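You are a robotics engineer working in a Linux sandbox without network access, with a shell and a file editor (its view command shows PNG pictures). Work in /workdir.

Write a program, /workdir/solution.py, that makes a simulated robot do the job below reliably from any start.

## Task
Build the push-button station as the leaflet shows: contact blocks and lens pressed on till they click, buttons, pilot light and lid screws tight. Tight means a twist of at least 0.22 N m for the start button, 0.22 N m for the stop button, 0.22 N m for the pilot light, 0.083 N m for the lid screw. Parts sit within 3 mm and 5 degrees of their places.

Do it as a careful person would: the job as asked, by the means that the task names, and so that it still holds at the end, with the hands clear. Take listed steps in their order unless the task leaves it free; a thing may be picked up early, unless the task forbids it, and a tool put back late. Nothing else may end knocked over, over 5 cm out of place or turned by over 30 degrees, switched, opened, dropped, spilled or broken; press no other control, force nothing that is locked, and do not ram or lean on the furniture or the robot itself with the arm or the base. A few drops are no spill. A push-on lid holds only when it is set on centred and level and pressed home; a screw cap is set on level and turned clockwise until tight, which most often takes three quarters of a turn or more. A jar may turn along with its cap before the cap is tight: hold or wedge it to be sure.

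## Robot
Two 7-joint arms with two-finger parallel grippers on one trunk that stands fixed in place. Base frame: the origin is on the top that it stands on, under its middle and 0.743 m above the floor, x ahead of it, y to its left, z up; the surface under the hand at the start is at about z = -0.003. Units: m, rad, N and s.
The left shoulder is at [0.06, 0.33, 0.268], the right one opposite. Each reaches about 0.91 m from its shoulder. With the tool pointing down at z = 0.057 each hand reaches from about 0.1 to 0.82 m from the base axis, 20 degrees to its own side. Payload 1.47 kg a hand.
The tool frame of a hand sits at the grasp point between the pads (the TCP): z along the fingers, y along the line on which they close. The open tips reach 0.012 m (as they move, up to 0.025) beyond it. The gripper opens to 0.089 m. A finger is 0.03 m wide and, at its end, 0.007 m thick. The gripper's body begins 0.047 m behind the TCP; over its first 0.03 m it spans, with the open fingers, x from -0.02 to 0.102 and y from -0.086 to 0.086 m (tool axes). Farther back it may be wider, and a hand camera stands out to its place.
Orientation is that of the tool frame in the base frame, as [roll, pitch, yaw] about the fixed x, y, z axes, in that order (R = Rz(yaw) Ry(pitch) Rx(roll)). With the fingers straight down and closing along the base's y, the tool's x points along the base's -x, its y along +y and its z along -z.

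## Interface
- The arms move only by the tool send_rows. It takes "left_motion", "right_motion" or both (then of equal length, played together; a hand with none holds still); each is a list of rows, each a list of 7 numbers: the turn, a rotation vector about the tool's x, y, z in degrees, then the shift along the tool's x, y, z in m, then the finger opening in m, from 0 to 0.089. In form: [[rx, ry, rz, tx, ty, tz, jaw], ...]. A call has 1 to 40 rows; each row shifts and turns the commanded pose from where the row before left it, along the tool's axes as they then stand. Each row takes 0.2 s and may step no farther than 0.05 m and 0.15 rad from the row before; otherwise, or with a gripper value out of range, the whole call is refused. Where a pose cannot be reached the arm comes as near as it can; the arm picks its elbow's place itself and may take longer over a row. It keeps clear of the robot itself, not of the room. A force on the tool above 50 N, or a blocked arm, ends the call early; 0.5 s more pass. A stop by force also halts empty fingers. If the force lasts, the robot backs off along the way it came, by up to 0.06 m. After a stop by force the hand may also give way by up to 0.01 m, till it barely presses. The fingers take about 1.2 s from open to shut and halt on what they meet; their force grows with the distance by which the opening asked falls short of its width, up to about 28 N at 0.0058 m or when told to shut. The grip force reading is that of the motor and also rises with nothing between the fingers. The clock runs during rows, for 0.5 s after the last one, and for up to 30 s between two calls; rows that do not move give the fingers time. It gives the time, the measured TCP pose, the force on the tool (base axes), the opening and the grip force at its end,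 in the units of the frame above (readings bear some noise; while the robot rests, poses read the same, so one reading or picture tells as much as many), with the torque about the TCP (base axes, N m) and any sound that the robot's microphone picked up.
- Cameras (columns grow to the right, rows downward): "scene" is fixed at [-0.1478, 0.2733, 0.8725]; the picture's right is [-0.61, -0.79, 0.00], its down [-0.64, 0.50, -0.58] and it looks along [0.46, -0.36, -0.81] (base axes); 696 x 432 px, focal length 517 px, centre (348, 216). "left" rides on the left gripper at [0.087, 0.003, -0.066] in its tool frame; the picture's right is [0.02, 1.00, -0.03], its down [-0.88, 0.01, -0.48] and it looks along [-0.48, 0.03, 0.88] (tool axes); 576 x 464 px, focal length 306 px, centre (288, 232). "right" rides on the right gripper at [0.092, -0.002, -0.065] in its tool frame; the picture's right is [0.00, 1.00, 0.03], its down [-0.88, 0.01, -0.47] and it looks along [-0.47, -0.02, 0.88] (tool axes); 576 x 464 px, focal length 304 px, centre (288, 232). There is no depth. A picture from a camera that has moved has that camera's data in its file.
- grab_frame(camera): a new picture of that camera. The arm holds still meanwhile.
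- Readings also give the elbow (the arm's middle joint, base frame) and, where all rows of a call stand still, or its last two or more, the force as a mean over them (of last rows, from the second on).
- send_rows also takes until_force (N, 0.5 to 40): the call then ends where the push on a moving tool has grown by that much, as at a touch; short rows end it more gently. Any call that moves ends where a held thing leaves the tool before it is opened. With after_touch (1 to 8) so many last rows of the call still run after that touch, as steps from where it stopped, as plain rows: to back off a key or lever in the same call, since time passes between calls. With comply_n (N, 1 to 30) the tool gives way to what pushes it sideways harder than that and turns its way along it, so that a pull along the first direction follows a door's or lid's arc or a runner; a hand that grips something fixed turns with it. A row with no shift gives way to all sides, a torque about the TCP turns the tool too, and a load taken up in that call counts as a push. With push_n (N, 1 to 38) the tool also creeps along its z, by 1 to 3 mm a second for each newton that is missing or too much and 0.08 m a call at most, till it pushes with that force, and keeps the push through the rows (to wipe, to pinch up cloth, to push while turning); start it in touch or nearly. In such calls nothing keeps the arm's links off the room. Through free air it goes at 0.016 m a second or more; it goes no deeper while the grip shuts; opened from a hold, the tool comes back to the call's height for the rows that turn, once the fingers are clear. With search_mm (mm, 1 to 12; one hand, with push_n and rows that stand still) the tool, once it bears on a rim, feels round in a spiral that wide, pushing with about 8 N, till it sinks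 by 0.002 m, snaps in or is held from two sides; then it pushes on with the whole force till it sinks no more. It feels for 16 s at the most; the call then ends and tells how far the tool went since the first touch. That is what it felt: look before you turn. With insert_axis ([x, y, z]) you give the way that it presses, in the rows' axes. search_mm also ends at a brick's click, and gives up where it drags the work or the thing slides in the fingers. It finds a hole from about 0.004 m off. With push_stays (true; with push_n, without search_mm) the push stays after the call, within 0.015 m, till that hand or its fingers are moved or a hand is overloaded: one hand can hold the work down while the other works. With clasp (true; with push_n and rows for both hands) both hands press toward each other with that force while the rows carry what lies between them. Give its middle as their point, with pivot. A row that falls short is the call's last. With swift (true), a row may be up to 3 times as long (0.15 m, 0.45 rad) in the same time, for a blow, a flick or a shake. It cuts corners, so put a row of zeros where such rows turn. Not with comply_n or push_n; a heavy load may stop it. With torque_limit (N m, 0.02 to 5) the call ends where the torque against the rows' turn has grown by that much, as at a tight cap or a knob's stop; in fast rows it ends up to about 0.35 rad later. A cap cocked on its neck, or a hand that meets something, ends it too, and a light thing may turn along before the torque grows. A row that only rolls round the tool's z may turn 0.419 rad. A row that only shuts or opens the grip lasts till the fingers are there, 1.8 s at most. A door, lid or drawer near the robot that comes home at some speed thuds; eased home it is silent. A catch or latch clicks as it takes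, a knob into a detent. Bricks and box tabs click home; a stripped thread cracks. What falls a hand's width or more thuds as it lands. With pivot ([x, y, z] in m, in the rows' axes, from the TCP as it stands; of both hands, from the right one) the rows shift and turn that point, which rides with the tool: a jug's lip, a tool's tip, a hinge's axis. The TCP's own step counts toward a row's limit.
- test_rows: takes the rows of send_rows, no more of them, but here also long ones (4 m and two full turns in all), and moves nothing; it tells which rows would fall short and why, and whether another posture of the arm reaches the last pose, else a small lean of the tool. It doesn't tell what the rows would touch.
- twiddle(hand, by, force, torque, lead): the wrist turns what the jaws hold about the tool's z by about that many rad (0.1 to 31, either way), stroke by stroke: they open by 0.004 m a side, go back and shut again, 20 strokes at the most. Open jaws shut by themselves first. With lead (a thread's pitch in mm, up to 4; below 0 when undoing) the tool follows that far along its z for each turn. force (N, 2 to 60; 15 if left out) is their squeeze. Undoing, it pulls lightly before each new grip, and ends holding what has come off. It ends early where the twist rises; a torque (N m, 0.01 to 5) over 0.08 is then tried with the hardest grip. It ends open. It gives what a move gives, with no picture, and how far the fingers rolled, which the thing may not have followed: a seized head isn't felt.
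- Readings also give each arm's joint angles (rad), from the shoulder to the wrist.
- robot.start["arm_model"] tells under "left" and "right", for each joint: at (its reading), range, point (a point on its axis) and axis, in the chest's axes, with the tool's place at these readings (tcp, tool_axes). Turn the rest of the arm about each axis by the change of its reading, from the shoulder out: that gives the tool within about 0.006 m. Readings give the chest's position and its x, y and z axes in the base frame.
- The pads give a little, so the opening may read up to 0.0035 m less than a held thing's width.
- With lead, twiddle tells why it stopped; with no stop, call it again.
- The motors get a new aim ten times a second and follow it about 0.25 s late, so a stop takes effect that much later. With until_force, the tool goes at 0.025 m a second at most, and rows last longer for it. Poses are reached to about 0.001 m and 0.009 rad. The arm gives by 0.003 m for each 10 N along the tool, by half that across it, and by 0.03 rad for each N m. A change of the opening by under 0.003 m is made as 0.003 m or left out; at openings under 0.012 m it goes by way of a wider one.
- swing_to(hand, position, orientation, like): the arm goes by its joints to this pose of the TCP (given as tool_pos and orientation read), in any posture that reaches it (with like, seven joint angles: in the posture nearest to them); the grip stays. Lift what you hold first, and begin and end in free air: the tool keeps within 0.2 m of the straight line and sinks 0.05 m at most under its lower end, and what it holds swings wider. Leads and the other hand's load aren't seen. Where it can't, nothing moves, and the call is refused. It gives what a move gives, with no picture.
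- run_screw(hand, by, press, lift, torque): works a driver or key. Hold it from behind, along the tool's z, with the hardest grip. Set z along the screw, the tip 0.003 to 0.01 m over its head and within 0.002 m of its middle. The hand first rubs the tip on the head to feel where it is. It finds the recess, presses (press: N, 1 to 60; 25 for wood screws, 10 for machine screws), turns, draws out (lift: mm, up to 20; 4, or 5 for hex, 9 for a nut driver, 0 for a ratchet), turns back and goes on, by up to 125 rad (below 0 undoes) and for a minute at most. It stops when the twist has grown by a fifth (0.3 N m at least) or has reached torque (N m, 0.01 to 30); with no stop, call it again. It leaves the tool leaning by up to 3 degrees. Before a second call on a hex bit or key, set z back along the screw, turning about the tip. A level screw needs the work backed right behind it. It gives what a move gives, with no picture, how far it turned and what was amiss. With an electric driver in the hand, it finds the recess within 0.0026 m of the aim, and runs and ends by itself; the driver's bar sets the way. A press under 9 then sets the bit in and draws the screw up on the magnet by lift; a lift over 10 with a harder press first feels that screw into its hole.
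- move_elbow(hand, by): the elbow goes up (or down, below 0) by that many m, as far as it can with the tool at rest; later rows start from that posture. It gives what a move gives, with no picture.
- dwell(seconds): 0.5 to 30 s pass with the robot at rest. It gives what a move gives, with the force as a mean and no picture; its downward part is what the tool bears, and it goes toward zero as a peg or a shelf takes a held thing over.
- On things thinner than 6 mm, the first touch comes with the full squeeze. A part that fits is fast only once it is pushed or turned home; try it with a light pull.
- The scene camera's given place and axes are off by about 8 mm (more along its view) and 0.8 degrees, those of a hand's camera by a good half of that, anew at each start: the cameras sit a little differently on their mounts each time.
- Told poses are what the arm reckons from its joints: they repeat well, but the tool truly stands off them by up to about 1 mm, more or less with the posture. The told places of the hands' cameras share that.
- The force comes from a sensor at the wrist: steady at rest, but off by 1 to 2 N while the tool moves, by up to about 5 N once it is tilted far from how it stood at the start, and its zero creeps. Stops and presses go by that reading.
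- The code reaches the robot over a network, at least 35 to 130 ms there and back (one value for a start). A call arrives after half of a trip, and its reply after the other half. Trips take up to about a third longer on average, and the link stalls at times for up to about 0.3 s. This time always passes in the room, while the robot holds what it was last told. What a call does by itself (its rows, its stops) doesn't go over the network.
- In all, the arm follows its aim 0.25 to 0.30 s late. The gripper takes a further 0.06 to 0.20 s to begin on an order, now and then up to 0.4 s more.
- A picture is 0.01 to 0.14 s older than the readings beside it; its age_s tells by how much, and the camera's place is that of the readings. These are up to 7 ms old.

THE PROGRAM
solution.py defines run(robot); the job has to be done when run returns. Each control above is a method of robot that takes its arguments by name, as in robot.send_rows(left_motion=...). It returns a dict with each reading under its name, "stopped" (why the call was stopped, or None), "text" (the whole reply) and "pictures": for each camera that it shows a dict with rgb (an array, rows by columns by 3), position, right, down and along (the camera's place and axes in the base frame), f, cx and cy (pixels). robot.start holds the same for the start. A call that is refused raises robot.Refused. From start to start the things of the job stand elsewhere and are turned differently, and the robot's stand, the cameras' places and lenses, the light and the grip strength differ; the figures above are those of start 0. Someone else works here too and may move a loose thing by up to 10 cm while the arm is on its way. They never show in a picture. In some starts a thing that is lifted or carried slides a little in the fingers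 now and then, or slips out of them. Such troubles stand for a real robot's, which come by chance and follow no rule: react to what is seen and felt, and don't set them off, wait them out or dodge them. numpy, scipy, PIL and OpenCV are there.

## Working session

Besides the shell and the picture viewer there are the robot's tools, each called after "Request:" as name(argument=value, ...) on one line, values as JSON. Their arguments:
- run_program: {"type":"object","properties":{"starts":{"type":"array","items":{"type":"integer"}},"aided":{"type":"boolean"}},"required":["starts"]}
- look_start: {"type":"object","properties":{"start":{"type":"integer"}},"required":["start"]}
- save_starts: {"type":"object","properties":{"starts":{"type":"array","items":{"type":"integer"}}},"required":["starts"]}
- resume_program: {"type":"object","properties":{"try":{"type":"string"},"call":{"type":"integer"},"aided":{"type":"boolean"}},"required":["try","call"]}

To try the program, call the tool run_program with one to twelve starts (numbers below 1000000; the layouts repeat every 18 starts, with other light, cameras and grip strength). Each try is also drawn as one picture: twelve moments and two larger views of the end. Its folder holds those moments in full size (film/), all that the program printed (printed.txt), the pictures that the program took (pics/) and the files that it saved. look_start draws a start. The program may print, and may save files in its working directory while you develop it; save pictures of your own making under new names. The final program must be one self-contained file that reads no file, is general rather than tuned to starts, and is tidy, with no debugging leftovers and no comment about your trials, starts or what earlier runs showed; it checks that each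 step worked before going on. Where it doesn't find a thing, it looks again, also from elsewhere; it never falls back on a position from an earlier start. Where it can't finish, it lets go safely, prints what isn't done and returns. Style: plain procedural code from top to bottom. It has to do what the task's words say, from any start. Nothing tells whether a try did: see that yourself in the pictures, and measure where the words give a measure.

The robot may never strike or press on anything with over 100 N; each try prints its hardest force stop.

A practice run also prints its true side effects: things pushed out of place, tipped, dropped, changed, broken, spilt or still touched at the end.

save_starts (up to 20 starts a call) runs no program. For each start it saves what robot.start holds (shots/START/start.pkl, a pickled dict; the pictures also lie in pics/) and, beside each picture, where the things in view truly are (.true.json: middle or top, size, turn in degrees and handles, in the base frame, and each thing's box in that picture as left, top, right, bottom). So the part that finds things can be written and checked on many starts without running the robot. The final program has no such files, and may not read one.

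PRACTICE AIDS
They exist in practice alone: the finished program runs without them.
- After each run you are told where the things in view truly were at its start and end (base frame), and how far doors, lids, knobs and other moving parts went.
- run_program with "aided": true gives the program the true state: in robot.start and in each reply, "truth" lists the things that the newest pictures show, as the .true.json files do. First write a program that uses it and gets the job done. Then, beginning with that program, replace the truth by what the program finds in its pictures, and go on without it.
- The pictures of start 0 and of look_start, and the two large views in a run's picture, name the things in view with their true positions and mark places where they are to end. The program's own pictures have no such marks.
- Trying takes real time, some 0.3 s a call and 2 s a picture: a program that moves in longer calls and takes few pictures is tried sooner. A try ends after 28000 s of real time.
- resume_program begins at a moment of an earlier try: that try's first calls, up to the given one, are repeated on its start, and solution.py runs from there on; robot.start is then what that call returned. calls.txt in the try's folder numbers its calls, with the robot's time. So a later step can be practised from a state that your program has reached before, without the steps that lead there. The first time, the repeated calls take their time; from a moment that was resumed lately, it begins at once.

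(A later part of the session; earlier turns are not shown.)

```bash
cd /workdir && cat src/p1_geom.py
```

```text
"""Builds the push-button station of the leaflet with two arms and their hand cameras."""
import itertools

import cv2
import numpy as np
from scipy.spatial.transform import Rotation

MM = 0.001
EX, EY, EZ = np.eye(3)
HANDS = ("left", "right")
COLOURS = ("table", "red", "green", "blue", "white", "black", "yellow", "amber", "wood", "metal", "bright", "any")
HUES = {"red": (-35, 25, 0.4), "amber": (-80, -36, 0.45), "yellow": (-100, -66, 0.5), "green": (-175, -115, 0.35),
        "blue": (90, 150, 0.3), "wood": (-90, -20, 0.25)}
OPEN = 0.089
CELL, MAP_CORNER, MAP_SIZE = 0.002, np.array([-0.15, -0.9]), (640, 900)
LAYERS = np.r_[0:0.06:0.005, 0.06:0.32:0.015]
ON_TABLE = (0.01, 0.01, 0.0003, 0.003, 0.003, 0.3)
LOOSE = (0.01, 0.01, 0.01, 0.2, 0.2, 0.3)

# The leaflet's steps: each part with its seat in the base's frame, in mm.
STEPS = ([(f"{colour} block", 26 * k - 65, 4, 3.6) for k, colour in enumerate("green green red red white blue".split())],
         [("black grommet", -98.5, -9, 7), ("white grommet", 98.5, -9, 7)],
         [("lid", 0, 0, 24.1)],
         [("green plate", -52, 4, 58), ("red plate", 0, 4, 58), ("white plate", 52, 4, 58)],
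         [("start button", -52, 4, 48.7), ("pilot button", 52, 4, 48.7)],
         [("stop button", 0, 4, 48.7)],
         [("screw", -90, 19, 44), ("screw", 90, 19, 44)],
         [("lens", 52, 4, 73.9)])
# Per family, in mm over the seat: where a part first meets the station, where it rests once it is in, and
# the highest rest that still counts as in; then how far up the part the fingertips stay, and its symmetry.
FITS = {"block": (7.4, 3.5, 5.6, 24, 180), "grommet": (17, 0, 2.5, 11, 180), "lid": (31, 0, 2.3, 10, 360),
        "plate": (2.5, 0, 1.5, 0.9, 360), "button": (13.3, 5.3, 8.5, 16, 30), "screw": (14, 10.5, 11.5, 7, 15),
        "lens": (8, 4, 6, 2, 30)}
S = {}


def need(condition, complaint):
    if not condition:
        raise RuntimeError(complaint)


# ---------------------------------------------------------------- geometry

def unit(v):
    v = np.asarray(v, float)
    return v / (np.linalg.norm(v, axis=-1, keepdims=True) + 1e-12)


def norm(v):
    return np.linalg.norm(v, axis=-1)


def vec(x, y, z):
    return np.array([x, y, z], float)


def spin(vector):
    return Rotation.from_rotvec(vector).as_matrix()


def turn(axis, degrees):
    return spin(unit(axis) * np.radians(degrees))


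def rotvec(R):
    return Rotation.from_matrix(R).as_rotvec()


def angle_between(a, b):
    return np.degrees(np.arccos(np.clip(unit(a) @ unit(b), -1, 1)))


def heading(v):
    return np.degrees(np.arctan2(v[1], v[0]))


def pointing_down(azimuth, lean=0.0):
    """Tool axes with the camera's side toward the azimuth; a positive lean raises the camera."""
    return turn(EZ, azimuth) @ np.diag([1.0, -1.0, -1.0]) @ turn(EY, lean)


def spiral(k):
    """The k-th of a row of level offsets that spreads evenly from the middle."""
    return turn(EZ, 137.5 * k)[:2, 0] * np.sqrt(k)


def lattice(axes, spans, step):
    ticks = [np.arange(-(span // step), span // step + 1) * step for span in spans]
    return np.stack(np.meshgrid(*ticks), -1).reshape(-1, len(spans)) @ np.array(axes)


# ---------------------------------------------------------------- shapes, in mm
# A piece has convex solids (planes), edge samples and skin samples. An edge sample holds its
# point, its tangent, the normals of the two faces that meet there and a flag for edges seen
# only as an outline. A skin sample holds its point, its normal and its colour.

def edge_line(a, b, n1, n2, smooth=0, gap=1.5):
    a, b = np.asarray(a, float), np.asarray(b, float)
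    count = int(np.clip(round(norm(b - a) / gap), 2, 50))
    at = (np.arange(count)[:, None] + 0.5) / count
    return np.hstack([a + at * (b - a), np.tile(np.r_[unit(b - a), n1, n2, smooth], (count, 1))])


def spread(low, high, gap=3.5):
    count = int(np.ceil(abs(high - low) / gap))
    return low + (high - low) * (np.arange(count) + 0.5) / max(count, 1)


def box(x0, x1, y0, y1, z0, z1, colour="any", fillet=0.0):
    ends = np.array([sorted((x0, x1)), sorted((y0, y1)), sorted((z0, z1))], float)
    axes = np.eye(3)
    planes = [np.r_[axes[i] * (2 * k - 1), ends[i, k] * (2 * k - 1) - 0.3 * fillet] for i in range(3) for k in (0, 1)]
    edges, skin = [], []
    for i in range(3):
        j, k = (i + 1) % 3, (i + 2) % 3
        face = np.stack(np.meshgrid(spread(*ends[j]), spread(*ends[k])), -1).reshape(-1, 2) @ axes[[j, k]]
        for u in (0, 1):
            tail = np.r_[axes[i] * (2 * u - 1), COLOURS.index(colour)]
            skin.append(np.c_[face + axes[i] * ends[i, u], np.tile(tail, (len(face), 1))])
        for u, v in ((0, 0), (0, 1), (1, 0), (1, 1)):
            n1, n2 = axes[j] * (2 * u - 1), axes[k] * (2 * v - 1)
            corner = axes[j] * ends[j, u] + axes[k] * ends[k, v] - fillet * (n1 + n2)
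            a, b = corner + axes[i] * (ends[i, 0] + fillet), corner + axes[i] * (ends[i, 1] - fillet)
            fan = [n1 * np.cos(w) + n2 * np.sin(w) for w in np.linspace(0, np.pi / 2, 4 if fillet else 2)]
            for m1, m2 in zip(fan, fan[1:]):
                edges.append(edge_line(a + fillet * unit(m1 + m2), b + fillet * unit(m1 + m2), m1, m2, fillet > 0))
    return [np.array(planes)], np.vstack(edges), np.vstack(skin)


def ring(radius, centre, normal=EZ):
    """A circle drawn on a flat face, such as the rim of a hole."""
    u = unit(np.cross(normal, EY if abs(normal[1]) < 0.5 else EX))
    v = np.cross(normal, u)
    a = np.linspace(0, 2 * np.pi, 16 if radius < 5 else 48, endpoint=False)[:, None]
    out, along = np.cos(a) * u + np.sin(a) * v, np.cos(a) * v - np.sin(a) * u
    edges = np.hstack([centre + radius * out, along, np.tile(np.r_[normal, normal, 0], (len(a), 1))])
    return [], edges, np.zeros((0, 7))


def lathe(profile, colour="any", x=0.0, y=0.0, square=0.0, oval=0.0):
    """A turned body; the profile lists (radius, height) from the foot's rim to the top's rim."""
    path = np.array([(0, profile[0][1])] + list(profile) + [(0, profile[-1][1])], float)
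    step = np.diff(path, axis=0)
    slope = unit(np.c_[step[:, 1], -step[:, 0]])
    count = 24 if path[:, 0].max() < 5 else 48
    a = np.linspace(0, 2 * np.pi, count, endpoint=False)
    out = np.c_[np.cos(a), np.sin(a), 0 * a] * (1 - square * np.cos(4 * a) + oval * np.cos(2 * a))[:, None]
    centre, along = vec(x, y, 0), unit(np.roll(out, -1, axis=0) - np.roll(out, 1, axis=0))
    normals = [np.cross(along, EZ) * n[0] + EZ * n[1] for n in slope]
    solids, edges, skin = [], [], []
    for i, n in enumerate(normals):
        for share in spread(0, 1, 3 / norm(step[i])):
            r, z = path[i] + share * step[i]
            skin.append(np.c_[centre + out * r + EZ * z, n, 0 * a + COLOURS.index(colour)][::2 if r > 6 else 4])
        foot, top = (centre + out * r + EZ * z for r, z in path[i:i + 2])
        if i > 0:
            edges.append(np.c_[foot, along, normals[i - 1], n, 0 * a + (slope[i - 1] @ slope[i] > 0.75)])
        if step[i, 1] > 0:
            n1, n2 = (unit(n + np.roll(n, k, axis=0)) for k in (1, -1))
            edges += [edge_line(foot[k], top[k], n1[k], n2[k], 1) for k in range(count)]
            sides = np.c_[n, np.sum(n * foot, 1) - 0.02 * path[i, 0]][::count // 12]
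            solids.append(np.vstack([sides, np.r_[EZ, path[i + 1, 1]], np.r_[-EZ, -path[i, 1]]]))
    return solids, np.vstack(edges), np.vstack(skin)


def moved(piece, shift):
    solids, edges, skin = piece
    return ([np.c_[solid[:, :3], solid[:, 3] + solid[:, :3] @ shift] for solid in solids],
            *(np.c_[rows[:, :3] + shift, rows[:, 3:]] for rows in (edges, skin)))


def join(pieces, spots=()):
    """Joins pieces into a shape in metres; spots of (centre, radius, colour) repaint its skin."""
    solids = [solid for piece in pieces for solid in piece[0]]
    edges, skin = (np.vstack([piece[k] for piece in pieces]) for k in (1, 2))
    shape = {"planes": np.vstack(solids) * [1, 1, 1, MM], "first": np.cumsum([0] + [len(s) for s in solids[:-1]])}
    for a, b in ((6, 9), (9, 6)):
        edges = edges[~inside(shape, (edges[:, :3] + 0.1 * edges[:, a:a + 3] - 0.02 * edges[:, b:b + 3]) * MM)]
    skin = skin[~inside(shape, (skin[:, :3] + 0.5 * skin[:, 3:6]) * MM)]
    for centre, radius, colour in spots:
        skin[norm(skin[:, :3] - centre) < radius, 6] = COLOURS.index(colour)
    shape.update(P=edges[:, :3] * MM, T=edges[:, 3:6], A=edges[:, 6:9], B=edges[:, 9:12], smooth=edges[:, 12] > 0,
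                 skin=skin[:, :3] * MM, normal=skin[:, 3:6], colour=skin[:, 6].astype(int), piece=(solids, edges, skin))
    points = np.vstack([shape["P"], shape["skin"]])
    shape["cloud"] = points[np.unique(np.round(points / (1.5 * MM)), axis=0, return_index=True)[1]]
    shape["outline"] = np.vstack([points[::len(points) // 30], points[(points @ lattice(np.eye(3), [1] * 3, 1).T).argmax(0)]])
    shape["middle"] = (points.min(0) + points.max(0)) / 2
    return shape


def inside(shape, points, margin=0.0):
    height = points @ shape["planes"][:, :3].T - shape["planes"][:, 3]
    return (np.maximum.reduceat(height, shape["first"], axis=1) < margin).any(1)


def hidden(shape, points, eye, margin=-0.15 * MM):
    """Which points the shape hides from the eye; all in the shape's frame."""
    normals = shape["planes"][:, :3].T
    room = shape["planes"][:, 3] + margin - points @ normals
    rate = (eye - points) @ normals
    rate[np.abs(rate) < 1e-9] = 1e-9
    t = room / rate
    enter = np.maximum.reduceat(np.where(rate < 0, t, 0), shape["first"], axis=1)
    leave = np.minimum.reduceat(np.where(rate > 0, t, 1), shape["first"], axis=1)
    return (leave > np.maximum(enter, 0)).any(1)


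def to_world(body, points):
    return points * body.get("scale", S["scale"]) @ body["R"].T + body["t"]


def to_body(body, points):
    return (points - body["t"]) @ body["R"] / body.get("scale", S["scale"])


def middle(body):
    return to_world(body, body["shape"]["middle"])


def turned(body, R):
    """A copy of the body, turned about its middle."""
    return {**body, "R": R @ body["R"], "t": middle(body) + R @ (body["t"] - middle(body))}

## context 11
grommets: taps instead of search_mm; refit has rivals (tracked for station); lose() replaces forget(); drive = find_recess + quarter_turns. dev/t30.py (station refit), t35.py (small refit)
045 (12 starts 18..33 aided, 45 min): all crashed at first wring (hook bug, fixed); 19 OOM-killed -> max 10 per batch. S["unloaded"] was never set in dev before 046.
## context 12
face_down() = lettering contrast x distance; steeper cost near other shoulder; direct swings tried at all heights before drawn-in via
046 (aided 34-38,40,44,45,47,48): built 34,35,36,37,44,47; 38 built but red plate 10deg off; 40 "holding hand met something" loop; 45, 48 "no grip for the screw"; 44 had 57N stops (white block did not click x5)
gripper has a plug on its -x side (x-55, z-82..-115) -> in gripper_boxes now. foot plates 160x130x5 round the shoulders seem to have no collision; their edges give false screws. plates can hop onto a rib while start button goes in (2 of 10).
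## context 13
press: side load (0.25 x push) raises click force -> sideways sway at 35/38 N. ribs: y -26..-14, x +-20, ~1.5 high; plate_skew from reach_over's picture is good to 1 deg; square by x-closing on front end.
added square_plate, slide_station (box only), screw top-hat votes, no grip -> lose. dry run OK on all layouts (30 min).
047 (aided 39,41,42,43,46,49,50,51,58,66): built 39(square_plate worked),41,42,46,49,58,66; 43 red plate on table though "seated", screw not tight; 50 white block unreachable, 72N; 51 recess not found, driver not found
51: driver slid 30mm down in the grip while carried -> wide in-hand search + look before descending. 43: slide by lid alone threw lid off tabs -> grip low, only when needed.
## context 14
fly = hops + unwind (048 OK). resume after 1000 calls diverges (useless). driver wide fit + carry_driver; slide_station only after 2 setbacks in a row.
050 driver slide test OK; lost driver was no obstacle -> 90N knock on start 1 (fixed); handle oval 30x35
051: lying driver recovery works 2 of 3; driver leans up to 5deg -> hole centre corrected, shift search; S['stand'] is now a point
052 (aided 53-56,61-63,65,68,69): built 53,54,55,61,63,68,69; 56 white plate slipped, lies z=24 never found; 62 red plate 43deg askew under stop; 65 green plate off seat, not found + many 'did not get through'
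```

```bash
cd /workdir && cat src/p5_survey.py
```

```text
# ---------------------------------------------------------------- maps of the table

def cell_points(z=0.0):
    return np.dstack(np.meshgrid(np.arange(MAP_SIZE[0]), np.arange(MAP_SIZE[1]), [0])) * CELL + vec(*MAP_CORNER, z)


def on_map(view, image, z):
    """The image as it falls on the map's cells at this height."""
    camera = np.array([[view["f"], 0, view["mid"][0]], [0, view["f"], view["mid"][1]], [0, 0, 1]]) @ view["C"].T
    warp = camera @ np.c_[EX * CELL, EY * CELL, vec(*MAP_CORNER, z) - view["c"]]
    ahead = warp[2, 0] * np.arange(MAP_SIZE[0]) + warp[2, 1] * np.arange(MAP_SIZE[1])[:, None] + warp[2, 2] > 0
    return cv2.warpPerspective(image, warp, MAP_SIZE, flags=cv2.INTER_NEAREST | cv2.WARP_INVERSE_MAP) * ahead


def cell_of(points):
    index = np.clip(np.round((points[..., :2] - MAP_CORNER) / CELL).astype(int), 0, np.array(MAP_SIZE) - 1)
    return index[..., 1], index[..., 0]


def disc(cells):
    return cv2.getStructuringElement(cv2.MORPH_ELLIPSE, (2 * cells + 1, 2 * cells + 1))


def foot_plates():
    """The cells that the plates under the robot's shoulders cover."""
    return np.any([(np.abs(cell_points() - shoulder(hand))[..., :2] < (0.082, 0.067)).all(-1) for hand in HANDS], 0)


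def plain_patches(view):
    """Labels the smooth patches whose tint is near the table's; the wall is one of them."""
    tone = cv2.GaussianBlur(tones(view), (0, 0), 2)
    slope = np.hypot(*(cv2.Sobel(tone[..., 2], cv2.CV_32F, k, 1 - k) for k in (0, 1))) / 8
    plain = (norm(tone[..., :2] - S["tint"][view["hand"]]) < 0.15) & (slope < 0.013) & (paint(view) > 0)
    return cv2.connectedComponents(cv2.erode(np.uint8(plain), disc(3)), connectivity=4, ltype=cv2.CV_16U)[1]


def find_wall(views):
    """Grows the known table top; the wall rises at that edge of it which has plain surface beyond."""
    points, top = cell_points(), S["home"]
    patches = [on_map(view, plain_patches(view), S["table"]) * (norm(points - view["c"]) < 1.0) for view in views]
    bare = [on_map(view, paint(view), S["table"]) & bit("table") > 0 for view in views]
    plain = sum(labels > 0 for labels in patches)
    for _ in range(4):
        votes = 0
        for labels, mask in zip(patches, bare):
            known = np.bincount(labels[top & mask], minlength=labels.max() + 1) / (np.bincount(labels.ravel()) + 1)
            votes = votes + ((known > 0.04)[labels] & mask & (labels > 0))
        pieces = cv2.connectedComponents(cv2.erode(np.uint8(S["home"] | (votes > 0.5 * plain)), disc(1)))[1]
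        top = pieces == np.median(pieces[S["home"]])
    S["top"] = top
    top, plain = (points[::3, ::3][mask[::3, ::3]] for mask in (top, plain > 0))
    best = -1
    for azimuth in range(-75, 76):
        normal = turn(EZ, azimuth)[:, 0]
        edge = np.percentile(top @ normal, 99.8)
        score = np.sum(top @ normal > edge - 0.05) * (50 + np.sum(np.abs(plain @ normal - edge - 0.1) < 0.08))
        if score > best:
            best, S["wall"] = score, (normal, edge + 0.012)


def carve(view):
    """Lowers the height map wherever the view looks through to the bare table."""
    bare = cv2.erode(np.uint8(paint(view) & bit("table") > 0), disc(1))
    for height in LAYERS:
        clear = on_map(view, bare, S["table"] + height) > 0
        S["height"][clear] = np.minimum(S["height"][clear], height)
        if abs(height - 0.15) < MM:
            S["aloft"] &= ~clear


def colour_votes(views, colours, z):
    """Per cell, the share of the views that show these colours at this height; near views count more."""
    votes, seen = np.zeros((2,) + MAP_SIZE[::-1], np.float32)
    for view in views:
        x, y = (np.float32(MAP_CORNER[k] + CELL * np.arange(MAP_SIZE[k]) - view["c"][k]) for k in (0, 1))
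        weight = np.maximum(x ** 2 + y[:, None] ** 2 + np.float32(view["c"][2] ** 2), 0.14) ** -2
        flat = on_map(view, paint(view), z)
        votes += weight * np.mean([flat & bit(colour) > 0 for colour in colours], 0, np.float32)
        seen += weight * (flat > 0)
    return votes / np.maximum(seen, 1e-6)


# ---------------------------------------------------------------- finding parts

def views_of(point, views, most):
    """The nearest views that have the point in sight."""
    showing = [view for view in views if unblocked(view, point + lattice([EX, EY], [0.01] * 2, 0.01)).all()]
    return sorted(showing, key=lambda view: norm(view["c"] - point))[:most]


def main_colour(kind):
    marks = {"base": "black", "lid": "yellow", "box": "yellow", "lens": "amber", "screw": "metal", "start": "green",
             "stop": "red", "pilot": "white", "driver": "red"}
    return marks.get(kind.split()[0], kind.split()[0])


def likely_places(kind, way, views, allowed):
    """Where patches of the kind's colour and size show in the views."""
    body = resting(kind, way, np.zeros(3))
    shape = body["shape"]
    marked = (shape["colour"] == COLOURS.index(main_colour(kind))) & ((shape["normal"] @ way.T)[:, 2] > 0.5)
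    top = to_world(body, shape["skin"][marked] if marked.any() else shape["skin"])
    colours = {"white": ("white", "bright", "bright")}.get(main_colour(kind), [main_colour(kind)])
    votes = colour_votes(views, colours, np.median(top[:, 2]))
    if kind == "screw":
        votes *= 1 - 0.5 * colour_votes(views, ["table"], np.median(top[:, 2]))
        votes = (votes - cv2.morphologyEx(votes, cv2.MORPH_OPEN, disc(5))) * ~foot_plates()
    votes *= allowed
    width = max(0.7 * np.sqrt(top[:, :2].var(0).sum()) / CELL, 1.5)
    soft = cv2.GaussianBlur(votes, (0, 0), width)
    halo = cv2.GaussianBlur(votes, (0, 0), 2.5 * width)
    peaks = (soft == cv2.dilate(soft, disc(int(width)))) & (soft > 0.1) & (halo < 0.75 * soft)
    return cell_points(middle(body)[2])[peaks][np.argsort(-(soft - 1.7 * halo)[peaks])]


def handle_places(views):
    """Where the screwdriver's colours show one over the other, above a wooden stand."""
    votes = sum(colour_votes(views, [colour], S["table"] + z) for colour, z in (("wood", 0.035), ("black", 0.165), ("red", 0.2)))
    votes = cv2.GaussianBlur(votes, (0, 0), 3) * open_ground()
    peaks = (votes == cv2.dilate(votes, disc(25))) & (votes > 0.8)
    return cell_points()[peaks][np.argsort(-votes[peaks])]


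def settled(body, views, others):
    """The best fit within some millimetres of the body's place on the table, with its mark."""
    shift = best_shift(body, views, lattice([EX, EY], [6 * MM] * 2, 0.6 * MM), 1.5, others)[0]
    fits = [refine({**body, "t": body["t"] + k * shift}, views, ON_TABLE, others, reaches=(6, 4, 3, 2, 2, 1)) for k in (0, 1)]
    return max(({**fit, "mark": judge(fit, views, others)} for fit in fits), key=lambda fit: fit["mark"])


def search(kind, way, place, views, span=None, others=()):
    """The best fit of a part that rests this way near the place, with its mark."""
    size = norm(np.ptp(S["shapes"][kind]["cloud"], axis=0))
    span = span or 0.006 + 0.15 * size
    shifts = lattice([EX, EY], [span] * 2, max(span / 9, 1.2 * MM))
    trials = []
    for yaw in np.arange(0, 1 if is_round(kind) and abs(way[2, 2]) > 0.99 else 360, 4 if size > 0.1 else 12):
        body = resting(kind, turn(EZ, yaw) @ way, place)
        shift, score = best_shift(body, views, shifts, 2.0, others)
        trials.append((score, {**body, "t": body["t"] + shift}))
    scores = np.array([score for score, _ in trials])
    peaks = np.flatnonzero((scores >= np.roll(scores, 1)) & (scores >= np.roll(scores, -1)))
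    fits = [refine(trials[k][1], views, ON_TABLE, others) for k in peaks[np.argsort(-scores[peaks])][:4]]
    if kind == "screw":
        fits += [turned(fit, turn(EZ, 180)) for fit in fits[:2]]
    fits = [settled(fit, views, others) if size > 0.1 or kind == "screw" else fit for fit in fits]
    return max(({**fit, "mark": judge(fit, views, others)} for fit in fits), key=lambda fit: fit["mark"])


def tracked(body, views, others):
    """The best fit of a large part that may have been pushed some way, from coarse to fine."""
    for span, sway in ((0.11, 10), (0.05, 4), (0.02, 1.5), (0.008, 0.6)):
        shifts = lattice([EX, EY], [span] * 2, span / 12.5)
        trials = [turned(body, turn(EZ, k * sway)) for k in range(-4, 5)]
        body, (shift, _) = max(((trial, best_shift(trial, views, shifts, 2.0, others)) for trial in trials), key=lambda pair: pair[1][1])
        body["t"] += shift
    return settled(body, views, others)


def is_large(kind):
    return kind in ("base", "lid", "box")


def convincing(fit):
    return fit["mark"] > (0.2 if fit["kind"] == "base" else 0.26)


def overlap(a, b):
    """The larger share of either body's outline points that lie within the other."""
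    return max(inside(one["shape"], to_body(one, to_world(two, two["shape"]["cloud"][::5])), 1.5 * MM).mean()
               for one, two in ((a, b), (b, a)))


def face_down(body, views):
    """Whether the body is a plate whose lettering ought to show and does not."""
    strip = to_world(body, (lattice([EX, EY], [11, 2.5], 0.7) + vec(0, -24, 4)) * MM)
    contrasts = [np.log(sample(view["soft"], project(view, strip)).mean(1) + 6).std() * norm(view["c"] - body["t"])
                 for view in views if unblocked(view, strip).all()]
    return family(body["kind"]) == "plate" and body["R"][2, 2] > 0.7 and np.median(contrasts or 1) < 0.018


def rated(fit, views):
    """The fit with its merit, which is its mark less what other things right beside it make doubtful."""
    if face_down(fit, views):
        fit = {**fit, "t": to_world(fit, 4 * MM * EZ), "R": fit["R"] @ turn(EY, 180)}
    return {**fit, "merit": fit["mark"] * (0.2 + 0.8 * surround(fit, views, "table") ** 2)}


def sightings(kind, ways, views, allowed, most):
    """Fits of this kind at the likeliest places that no other part takes, the best first."""
    found, allowed = [], allowed & (cv2.dilate(footprints(placed()), disc(2)) == 0)
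    for way in ways:
        for place in likely_places(kind, way, views, allowed)[:most]:
            near = views_of(place, views, 3)
            if near:
                found.append(rated(search(kind, way, place, near), near))
    distinct = []
    for fit in sorted(found, key=lambda fit: -fit["merit"]):
        if all(overlap(fit, other) < 0.4 for other in distinct + placed()):
            distinct.append(fit)
    return distinct


def filled(mask):
    """The cells within the outline of the mask."""
    cells = np.zeros(MAP_SIZE[::-1], np.uint8)
    return cv2.fillConvexPoly(cells, cv2.convexHull(cv2.findNonZero(np.uint8(mask))), 1) if mask.any() else cells


def table_top():
    return filled(S["top"]) > 0


def open_ground():
    """The table top within reach, but for the robot's feet and the leaflet."""
    points, covered = cell_points()[..., :2], (S["height"] > 0) & table_top()
    leaflet = opened(covered & (points @ S["wall"][0][:2] > S["wall"][1] - 0.3), 35)
    leaflet = cv2.dilate(cv2.dilate(leaflet, disc(17)) & opened(covered, 12), disc(7))
    return (cv2.erode(filled(S["top"]), disc(8)) > leaflet) & (from_columns(points) > 0.065) & (from_columns(points) < 0.88)


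def find_parts(views):
    """Takes the parts that the views leave no doubt about; the colourful ones come first."""
    allowed = open_ground()
    kinds = {part["kind"] for part in S["parts"] if part["t"] is None} - {"driver"}
    for kind in sorted(kinds, key=lambda kind: (main_colour(kind) not in HUES, is_round(kind), kind)):
        wanted = [part for part in S["parts"] if part["kind"] == kind and part["t"] is None]
        for part, fit in zip(wanted, sightings(kind, resting_ways(kind)[:1], views, allowed, 16 if kind == "screw" else 8)):
            if fit["merit"] > max(0.26, 0.85 * fit["mark"] * (family(kind) in ("plate", "screw"))):
                part.update(fit)


def footprints(parts):
    mask = np.zeros(MAP_SIZE[::-1], np.uint8)
    for part in parts:
        cells = np.int32(cell_of(to_world(part, part["shape"]["cloud"]))[::-1]).T.copy()
        cv2.fillConvexPoly(mask, cv2.convexHull(cells), 1)
    return mask


def opened(mask, cells):
    return cv2.morphologyEx(np.uint8(mask), cv2.MORPH_OPEN, disc(cells))


def map_fixtures():
    """Points on all that stands on the table but the parts: stands, the screwdriver, the leaflet and the robot."""
    parts, points = footprints(part for part in placed() if part is not S["driver"]), cell_points()
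    standing, from_wall = (S["height"] > 0.006) & table_top(), S["wall"][1] - points @ S["wall"][0]
    cores = opened(standing & (cv2.dilate(parts, disc(4)) == 0), 3)
    height = S["height"] * standing * cv2.dilate(cores, disc(4)) * (cv2.dilate(parts, disc(1)) == 0)
    S["height"][(height == 0) & (cv2.dilate(parts, disc(8)) > 0)] = 0
    handle = cv2.dilate(opened(S["aloft"] & (height > 0.03), 3), disc(2)) > 0
    low = (cv2.dilate(np.uint8(handle), disc(22)) == 0) & S["wooden"]
    height[low] = np.minimum(height[low], 0.025)
    height[handle] = np.maximum(height[handle], 0.23)
    if "stand" in S:
        around = norm((points - S["stand"])[..., :2]) < 0.07
        height[around] = np.minimum(height[around], 0.075)
    leaflet = opened((height > 0) & (from_wall > 0) & (from_wall < 0.3), 35)
    if leaflet.any():
        foot = np.percentile(from_wall[leaflet > 0], 99.5) + 0.006
        face = (cv2.dilate(leaflet, disc(18)) > 0) & (from_wall < foot)
        height[face] = np.minimum(S["height"] * (height > 0), 2.4 * (foot - from_wall))[face]
    for hand in HANDS:
        out = (points - shoulder(hand))[..., :2]
        height[np.abs(out).max(-1) < 0.08] = 0.003 * (height > 0)[np.abs(out).max(-1) < 0.08]
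        height[norm(out) < 0.066] = 0.02
        height[norm(out) < 0.056] = LAYERS[-1]
    height[norm(points) < 0.056] = LAYERS[-1]
    clouds = []
    for low, high in zip(LAYERS, LAYERS[1:]):
        above = np.uint8(height > low + MM)
        outer = (above > cv2.erode(above, disc(2))) | (above > 0) & (height < high + MM)
        gap = 2 if low < 0.06 else 4
        clouds.append(points[::gap, ::gap][outer[::gap, ::gap]] + EZ * (S["table"] + high - 2 * MM))
    S["fixtures"], S["taken"] = np.vstack(clouds), (height > 0) | ~table_top()


# ---------------------------------------------------------------- looking around

def snap(hand):
    """A picture from the hand. It hangs free for that, so its force and twist readings are the sensor's zero."""
    picture = S["robot"].grab_frame(camera=hand)["pictures"][hand]
    S["unloaded"][hand], S["untwisted"] = reading(hand, "force"), reading(hand, "wrist_torque")[2]
    return make_view(picture, hand, tool(hand), float(reading(hand, "width")))


def camera_pose(hand, target, distance, R):
    """The tool pose with these axes whose camera has the target in its middle."""
    place, along = S["camera"][hand]
    return target - R @ (place + distance * along), R


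def learn_tint(hand, views):
    """The table's tint in this hand's camera, from the ground between the shoulders and the hands."""
    points = cell_points(S["table"])[S["home"]][::20]
    seen = np.vstack([sample(tones(view), project(view, points[unblocked(view, points)]))[:, :2] for view in views])
    tint = np.median(seen, 0)
    for radius in (0.15, 0.08, 0.06):
        tint = np.median(seen[norm(seen - tint) < max(radius, np.percentile(norm(seen - tint), 10))], 0)
    S["tint"][hand] = tint


def begin(robot):
    S.update(robot=robot, last=robot.start, scale=1.0, table=-0.005, working="left", camera={}, aim={},
             tint={}, level={}, jaw={hand: OPEN for hand in HANDS}, mount={hand: np.zeros(6) for hand in HANDS},
             wall=(EX, 0.55), shapes=kit_shapes(), height=np.full(MAP_SIZE[::-1], LAYERS[-1], np.float32),
             aloft=np.ones(MAP_SIZE[::-1], bool), brace=None, heard="", avoid=[], shaken=False,
             unloaded={hand: np.zeros(3) for hand in HANDS})
    S["in a row"], S["steps"] = 0, [[{"kind": kind, "seat": vec(*seat)} for kind, *seat in step] for step in STEPS]
    S["base"], S["driver"] = {"kind": "base"}, {"kind": "driver"}
    S["parts"] = [S["base"], *sum(S["steps"], []), S["driver"]]
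    for part in S["parts"]:
        part.update(shape=S["shapes"][part["kind"]], t=None)
    S["in vain"] = {kind: [] for kind in S["shapes"]}
    load_arms(robot.start)
    corners, S["resting"] = [], {hand: spine(hand, reading(hand, "joint angles")) for hand in HANDS}
    for hand in HANDS:
        picture, (p, R) = robot.start["pictures"][hand], tool(hand)
        S["camera"][hand] = ((picture["position"] - p) @ R, picture["along"] @ R)
        corners += [shoulder(hand) * [1, 0.6, 0] + 0.04 * EX, 0.75 * p]
    S["ahead"] = (tool("left")[0] + tool("right")[0]) / 2
    home = cv2.convexHull(np.int32(cell_of(np.array(corners))[::-1]).T.copy())
    S["home"] = cv2.fillConvexPoly(np.zeros(MAP_SIZE[::-1], np.uint8), home, 1) > 0
    S["fixtures"] = lattice([EX, EY], [0.6, 0.8], 0.03) + vec(0.5, 0, 0.25)


def look_around(hand):
    """Pictures all round from near the hand's start; they also show how its camera sits."""
    p, R = tool(hand)
    out = (p - shoulder(hand)) * [1, 1, 0]
    move(hand, vec(*p[:2], max(p[2], 0.36)))
    place, views = vec(*(shoulder(hand) + unit(out) * min(norm(out), 0.36))[:2], 0.36), []
    side = np.sign(np.cross(out, R[:, 0])[2])
    for roll, jaw in ((135, OPEN), (45, 0.05), (-45, 0.015), (-135, OPEN)):
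        S["jaw"][hand] = jaw
        move(hand, place, pointing_down(heading(out) + side * roll))
        views.append(snap(hand))
    rough_mount(hand, views)
    for view in views:
        set_mount(view, S["mount"][hand])
    learn_tint(hand, views)
    return views


def view_from(hand, target, distance, leans, azimuths=range(0, 360, 30)):
    """A picture with the target in its middle, from the easiest of these poses; None if there is none."""
    choices = [(azimuth, lean) for azimuth in azimuths for lean in leans]
    poses = [camera_pose(hand, target, distance, pointing_down(*choice)) for choice in choices]
    q, cost = postures(hand, poses)
    cost += [0.04 * abs(lean - leans[0]) + 0.2 * norm(rotvec(R.T @ tool(hand)[1])) for (_, lean), (_, R) in zip(choices, poses)]
    cloud = obstacles(coarse=True)
    for k in np.argsort(cost)[:np.isfinite(cost).sum()]:
        points = spine(hand, q[k])
        if min(path_clearance(hand, *zip(poses[k]), cloud), arm_clearance(points, cloud), self_clearance(hand, points) - 0.02) > 0.02:
            work_with(hand)
            return snap(hand) if fly(hand, *poses[k]) else None
    return None


def close_ups(hand, target, distance, leans=(0, 14, -10, 28), count=3):
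    """Pictures of the target from all round."""
    sector = 360 // count
    views = [view_from(hand, target, distance, leans, range(first, first + sector - 30, 20)) for first in range(0, 360, sector)]
    return [view for view in views if view]


def nearest_hand(point):
    return min(HANDS, key=lambda hand: norm(point - shoulder(hand)))


def sweep(offset):
    """Pictures straight down on the table, in rows along the wall."""
    normal, distance = S["wall"]
    along = np.cross(EZ, normal)
    centre = S["ahead"] @ along
    spots = [normal * (distance - back - offset) + along * (centre + side + offset) + 0.41 * EZ
             for side in (0.42, 0.21, 0, -0.21, -0.42) for back in (0.26, 0.5)]
    views, top = [], table_top()
    for hand in sorted(HANDS, key=lambda hand: hand != S["working"]):
        for spot in spots:
            if nearest_hand(spot) == hand and top[cell_of(spot)]:
                views.append(view_from(hand, spot, 0, (28, 14, 0)))
    return [view for view in views if view]


def calibrate(views):
    """Finds the lid and the base, and from them the kit's scale, the table's height and the cameras' seats."""
    base, (lid,) = S["base"], S["steps"][2]
    base["t"] = lid["t"] = None
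    fits = []
    for S["scale"] in (0.95, 1.0, 1.05):
        fits += [(fit["mark"], S["scale"], fit) for fit in sightings("lid", [np.eye(3)], views, open_ground(), 2)]
    need(fits, "the lid was not found")
    _, S["scale"], fit = max(fits, key=lambda entry: entry[0])
    lid.update(fit)
    fine_mount(nearest_hand(lid["t"]), views, [lid], (6, 4, 3, 2, 2, 1))
    S["table"] = lid["t"][2]
    fits = sightings("base", [np.eye(3)], views, open_ground(), 3)
    need(fits, "the base was not found")
    base.update(fits[0])
    map_fixtures()
    scales = []
    for hand in sorted(HANDS, key=lambda hand: hand != nearest_hand(lid["t"])):
        near = min((lid, base), key=lambda part: norm(part["t"] - shoulder(hand)) + 0.25 * (part is base))
        close = close_ups(hand, middle(near), 0.2) or close_ups(hand, middle(near), 0.33, (28, -14, 42))
        need(close, "there is no view of the station")
        views += close
        for _ in range(2):
            fit = search(near["kind"], np.eye(3), middle(near), close)
            if fit["mark"] > judge(near, close):
                near.update(fit)
            fine_mount(hand, views, [base, lid])
        need(judge(near, close) > 0.25, f"the {near['kind']} was not found")
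        S["table"] = S["level"][hand] = near["t"][2]
        scales += [S["scale"]] * len(close) * (2 if near is lid else 1)
    S["scale"] = np.mean(scales)
    base["t"][2] = lid["t"][2] = S["table"]


def propped(fit, views, others):
    """Fits near this one in which the part lies on or against something."""
    tips = [np.eye(3)] + [turn(turn(EZ, k) @ np.cross(EZ, fit["R"][:, 1] + 0.01 * EX), 14) for k in range(0, 360, 90)]
    found = []
    for tip in tips[:1 if is_round(fit["kind"]) else 5]:
        body = refine(turned({**fit, "t": fit["t"] + 5 * MM * EZ}, tip), views, LOOSE, others, reaches=(12, 10, 8, 6, 4, 3, 2, 2))
        tilted = angle_between(body["R"][2], fit["R"][2]) > 3.5 and (fit["kind"] == "driver" or not is_round(fit["kind"]))
        if to_world(body, body["shape"]["cloud"])[:, 2].min() - S["table"] > (-2.5 if tilted else 2.5) * MM:
            found.append({**body, "mark": judge(body, views, others) - 0.1})
    return found


def inspect(kind, place):
    """The best fit, in close-ups, of a part of this kind near the place; None if there is no view of it."""
    hand, distance = nearest_hand(place), 0.24 if is_large(kind) or kind == "driver" else 0.17
    views = close_ups(hand, place, distance) or close_ups(hand, place, distance + 0.1, (14, 28, -14, 42))
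    others = [part for part in placed() if norm(middle(part) - place) < 0.12]
    near, fits = norm((cell_points() - place)[..., :2]) < 0.03, []
    for k, way in enumerate(resting_ways(kind)[:1 if family(kind) == "plate" else 3] if views else []):
        fit = search(kind, way, [*likely_places(kind, way, views, near), place][0], views, others=others)
        fits += [{**fit, "mark": fit["mark"] - 0.02 * k} for fit in [fit] + propped(fit, views, others)]
    return rated(max(fits, key=lambda fit: fit["mark"]), views) if fits else None


def pick_out(part, views, allowed):
    """Checks the likeliest sightings of the part from near by and takes the best, if it convinces.
    Places that were checked in vain before fall back in the queue."""
    kind, fits = part["kind"], []
    found = [fit for fit in sightings(kind, resting_ways(kind), views, allowed, 16 if kind == "screw" else 6) if fit["merit"] > 0.06]
    found.sort(key=lambda fit: -fit["merit"] * 0.4 ** sum(norm(middle(fit) - place) < 0.015 for place in S["in vain"][kind]))
    for sighting in found[:3]:
        if all(fit["merit"] < 0.3 and fit["mark"] < 0.5 for fit in fits):
            fit = inspect(kind, middle(sighting))
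            if fit and (fit["mark"] > 0.45 or fit["merit"] > 0.22 if kind == "screw" else fit["mark"] > 0.3):
                fits += [fit] if all(overlap(fit, other) < 0.4 for other in placed()) else []
            else:
                S["in vain"][kind].append(middle(sighting))
    if fits:
        part.update(max(fits, key=lambda fit: fit["mark"] + fit["merit"]))
        map_fixtures()


def look_near(part, hint):
    """Looks for a part on the table round the place where it was last seen."""
    place = vec(*hint[:2], S["table"])
    near = norm(cell_points(S["table"]) - place) < 0.25
    pick_out(part, close_ups(nearest_hand(place), place, 0.3, (14, 28, 0, -14)), open_ground() & near)


def look_on_station(part):
    """Looks for a part that has come to lie in the base or on the lid."""
    base, kind, fits = S["base"], part["kind"], []
    views, over = close_ups(nearest_hand(base["t"]), middle(base), 0.2), cv2.dilate(footprints([base]), disc(8)) > 0
    others = [base] + [other for other in placed() if other.get("seated")]
    for level in np.array((4, 11, 24, 37) if base["kind"] == "base" else (59, 62)) * MM * S["scale"]:
        lowered = [{**view, "c": view["c"] - level * EZ} for view in views]
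        for way in resting_ways(kind)[:1 if family(kind) == "plate" else 3]:
            for place in likely_places(kind, way, lowered, over)[:3]:
                fit = search(kind, way, place, lowered, others=[{**other, "t": other["t"] - level * EZ} for other in others])
                fits.append({**fit, "t": fit["t"] + level * EZ})
    for fit in sorted(fits, key=lambda fit: -fit["mark"])[:4]:
        fits += [{**tipped, "mark": tipped["mark"] + 0.07} for tipped in propped(fit, views, others)]
    fits = [fit for fit in fits if fit["mark"] > 0.36 and all(overlap(fit, other) < 0.3 for other in others[1:])]
    if fits:
        part.update(rated(max(fits, key=lambda fit: fit["mark"]), views))


def look_for(part):
    """Finds a part whose place is not known."""
    for offset in (0.04, -0.06):
        if part["t"] is None:
            pick_out(part, sweep(offset), open_ground())
        if part["t"] is None and part is not S["base"]:
            look_on_station(part)
    need(part["t"] is not None, f"the {part['kind']} was not found")


def survey():
    """Finds the wall, the fixtures and the parts."""
    views = look_around("left") + look_around("right")
    find_wall(views)
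    park("right")
    for offset in (0, 0.08, -0.08):
        views += sweep(offset)
        find_wall(views)
        for view in views:
            carve(view)
        S["wooden"] = cv2.dilate(opened(colour_votes(views, ["wood"], S["table"] + 0.01) > 0.6, 3), disc(10)) > 0
        if attempt(calibrate, views):
            break
    need(len(S["level"]) == 2, "the base and the lid were not found")
    find_parts(views)
    map_fixtures()
    for part in reversed(S["parts"][:-1]):
        if part["t"] is None:
            pick_out(part, views, open_ground())
    S["handles"] = handle_places(views)
```

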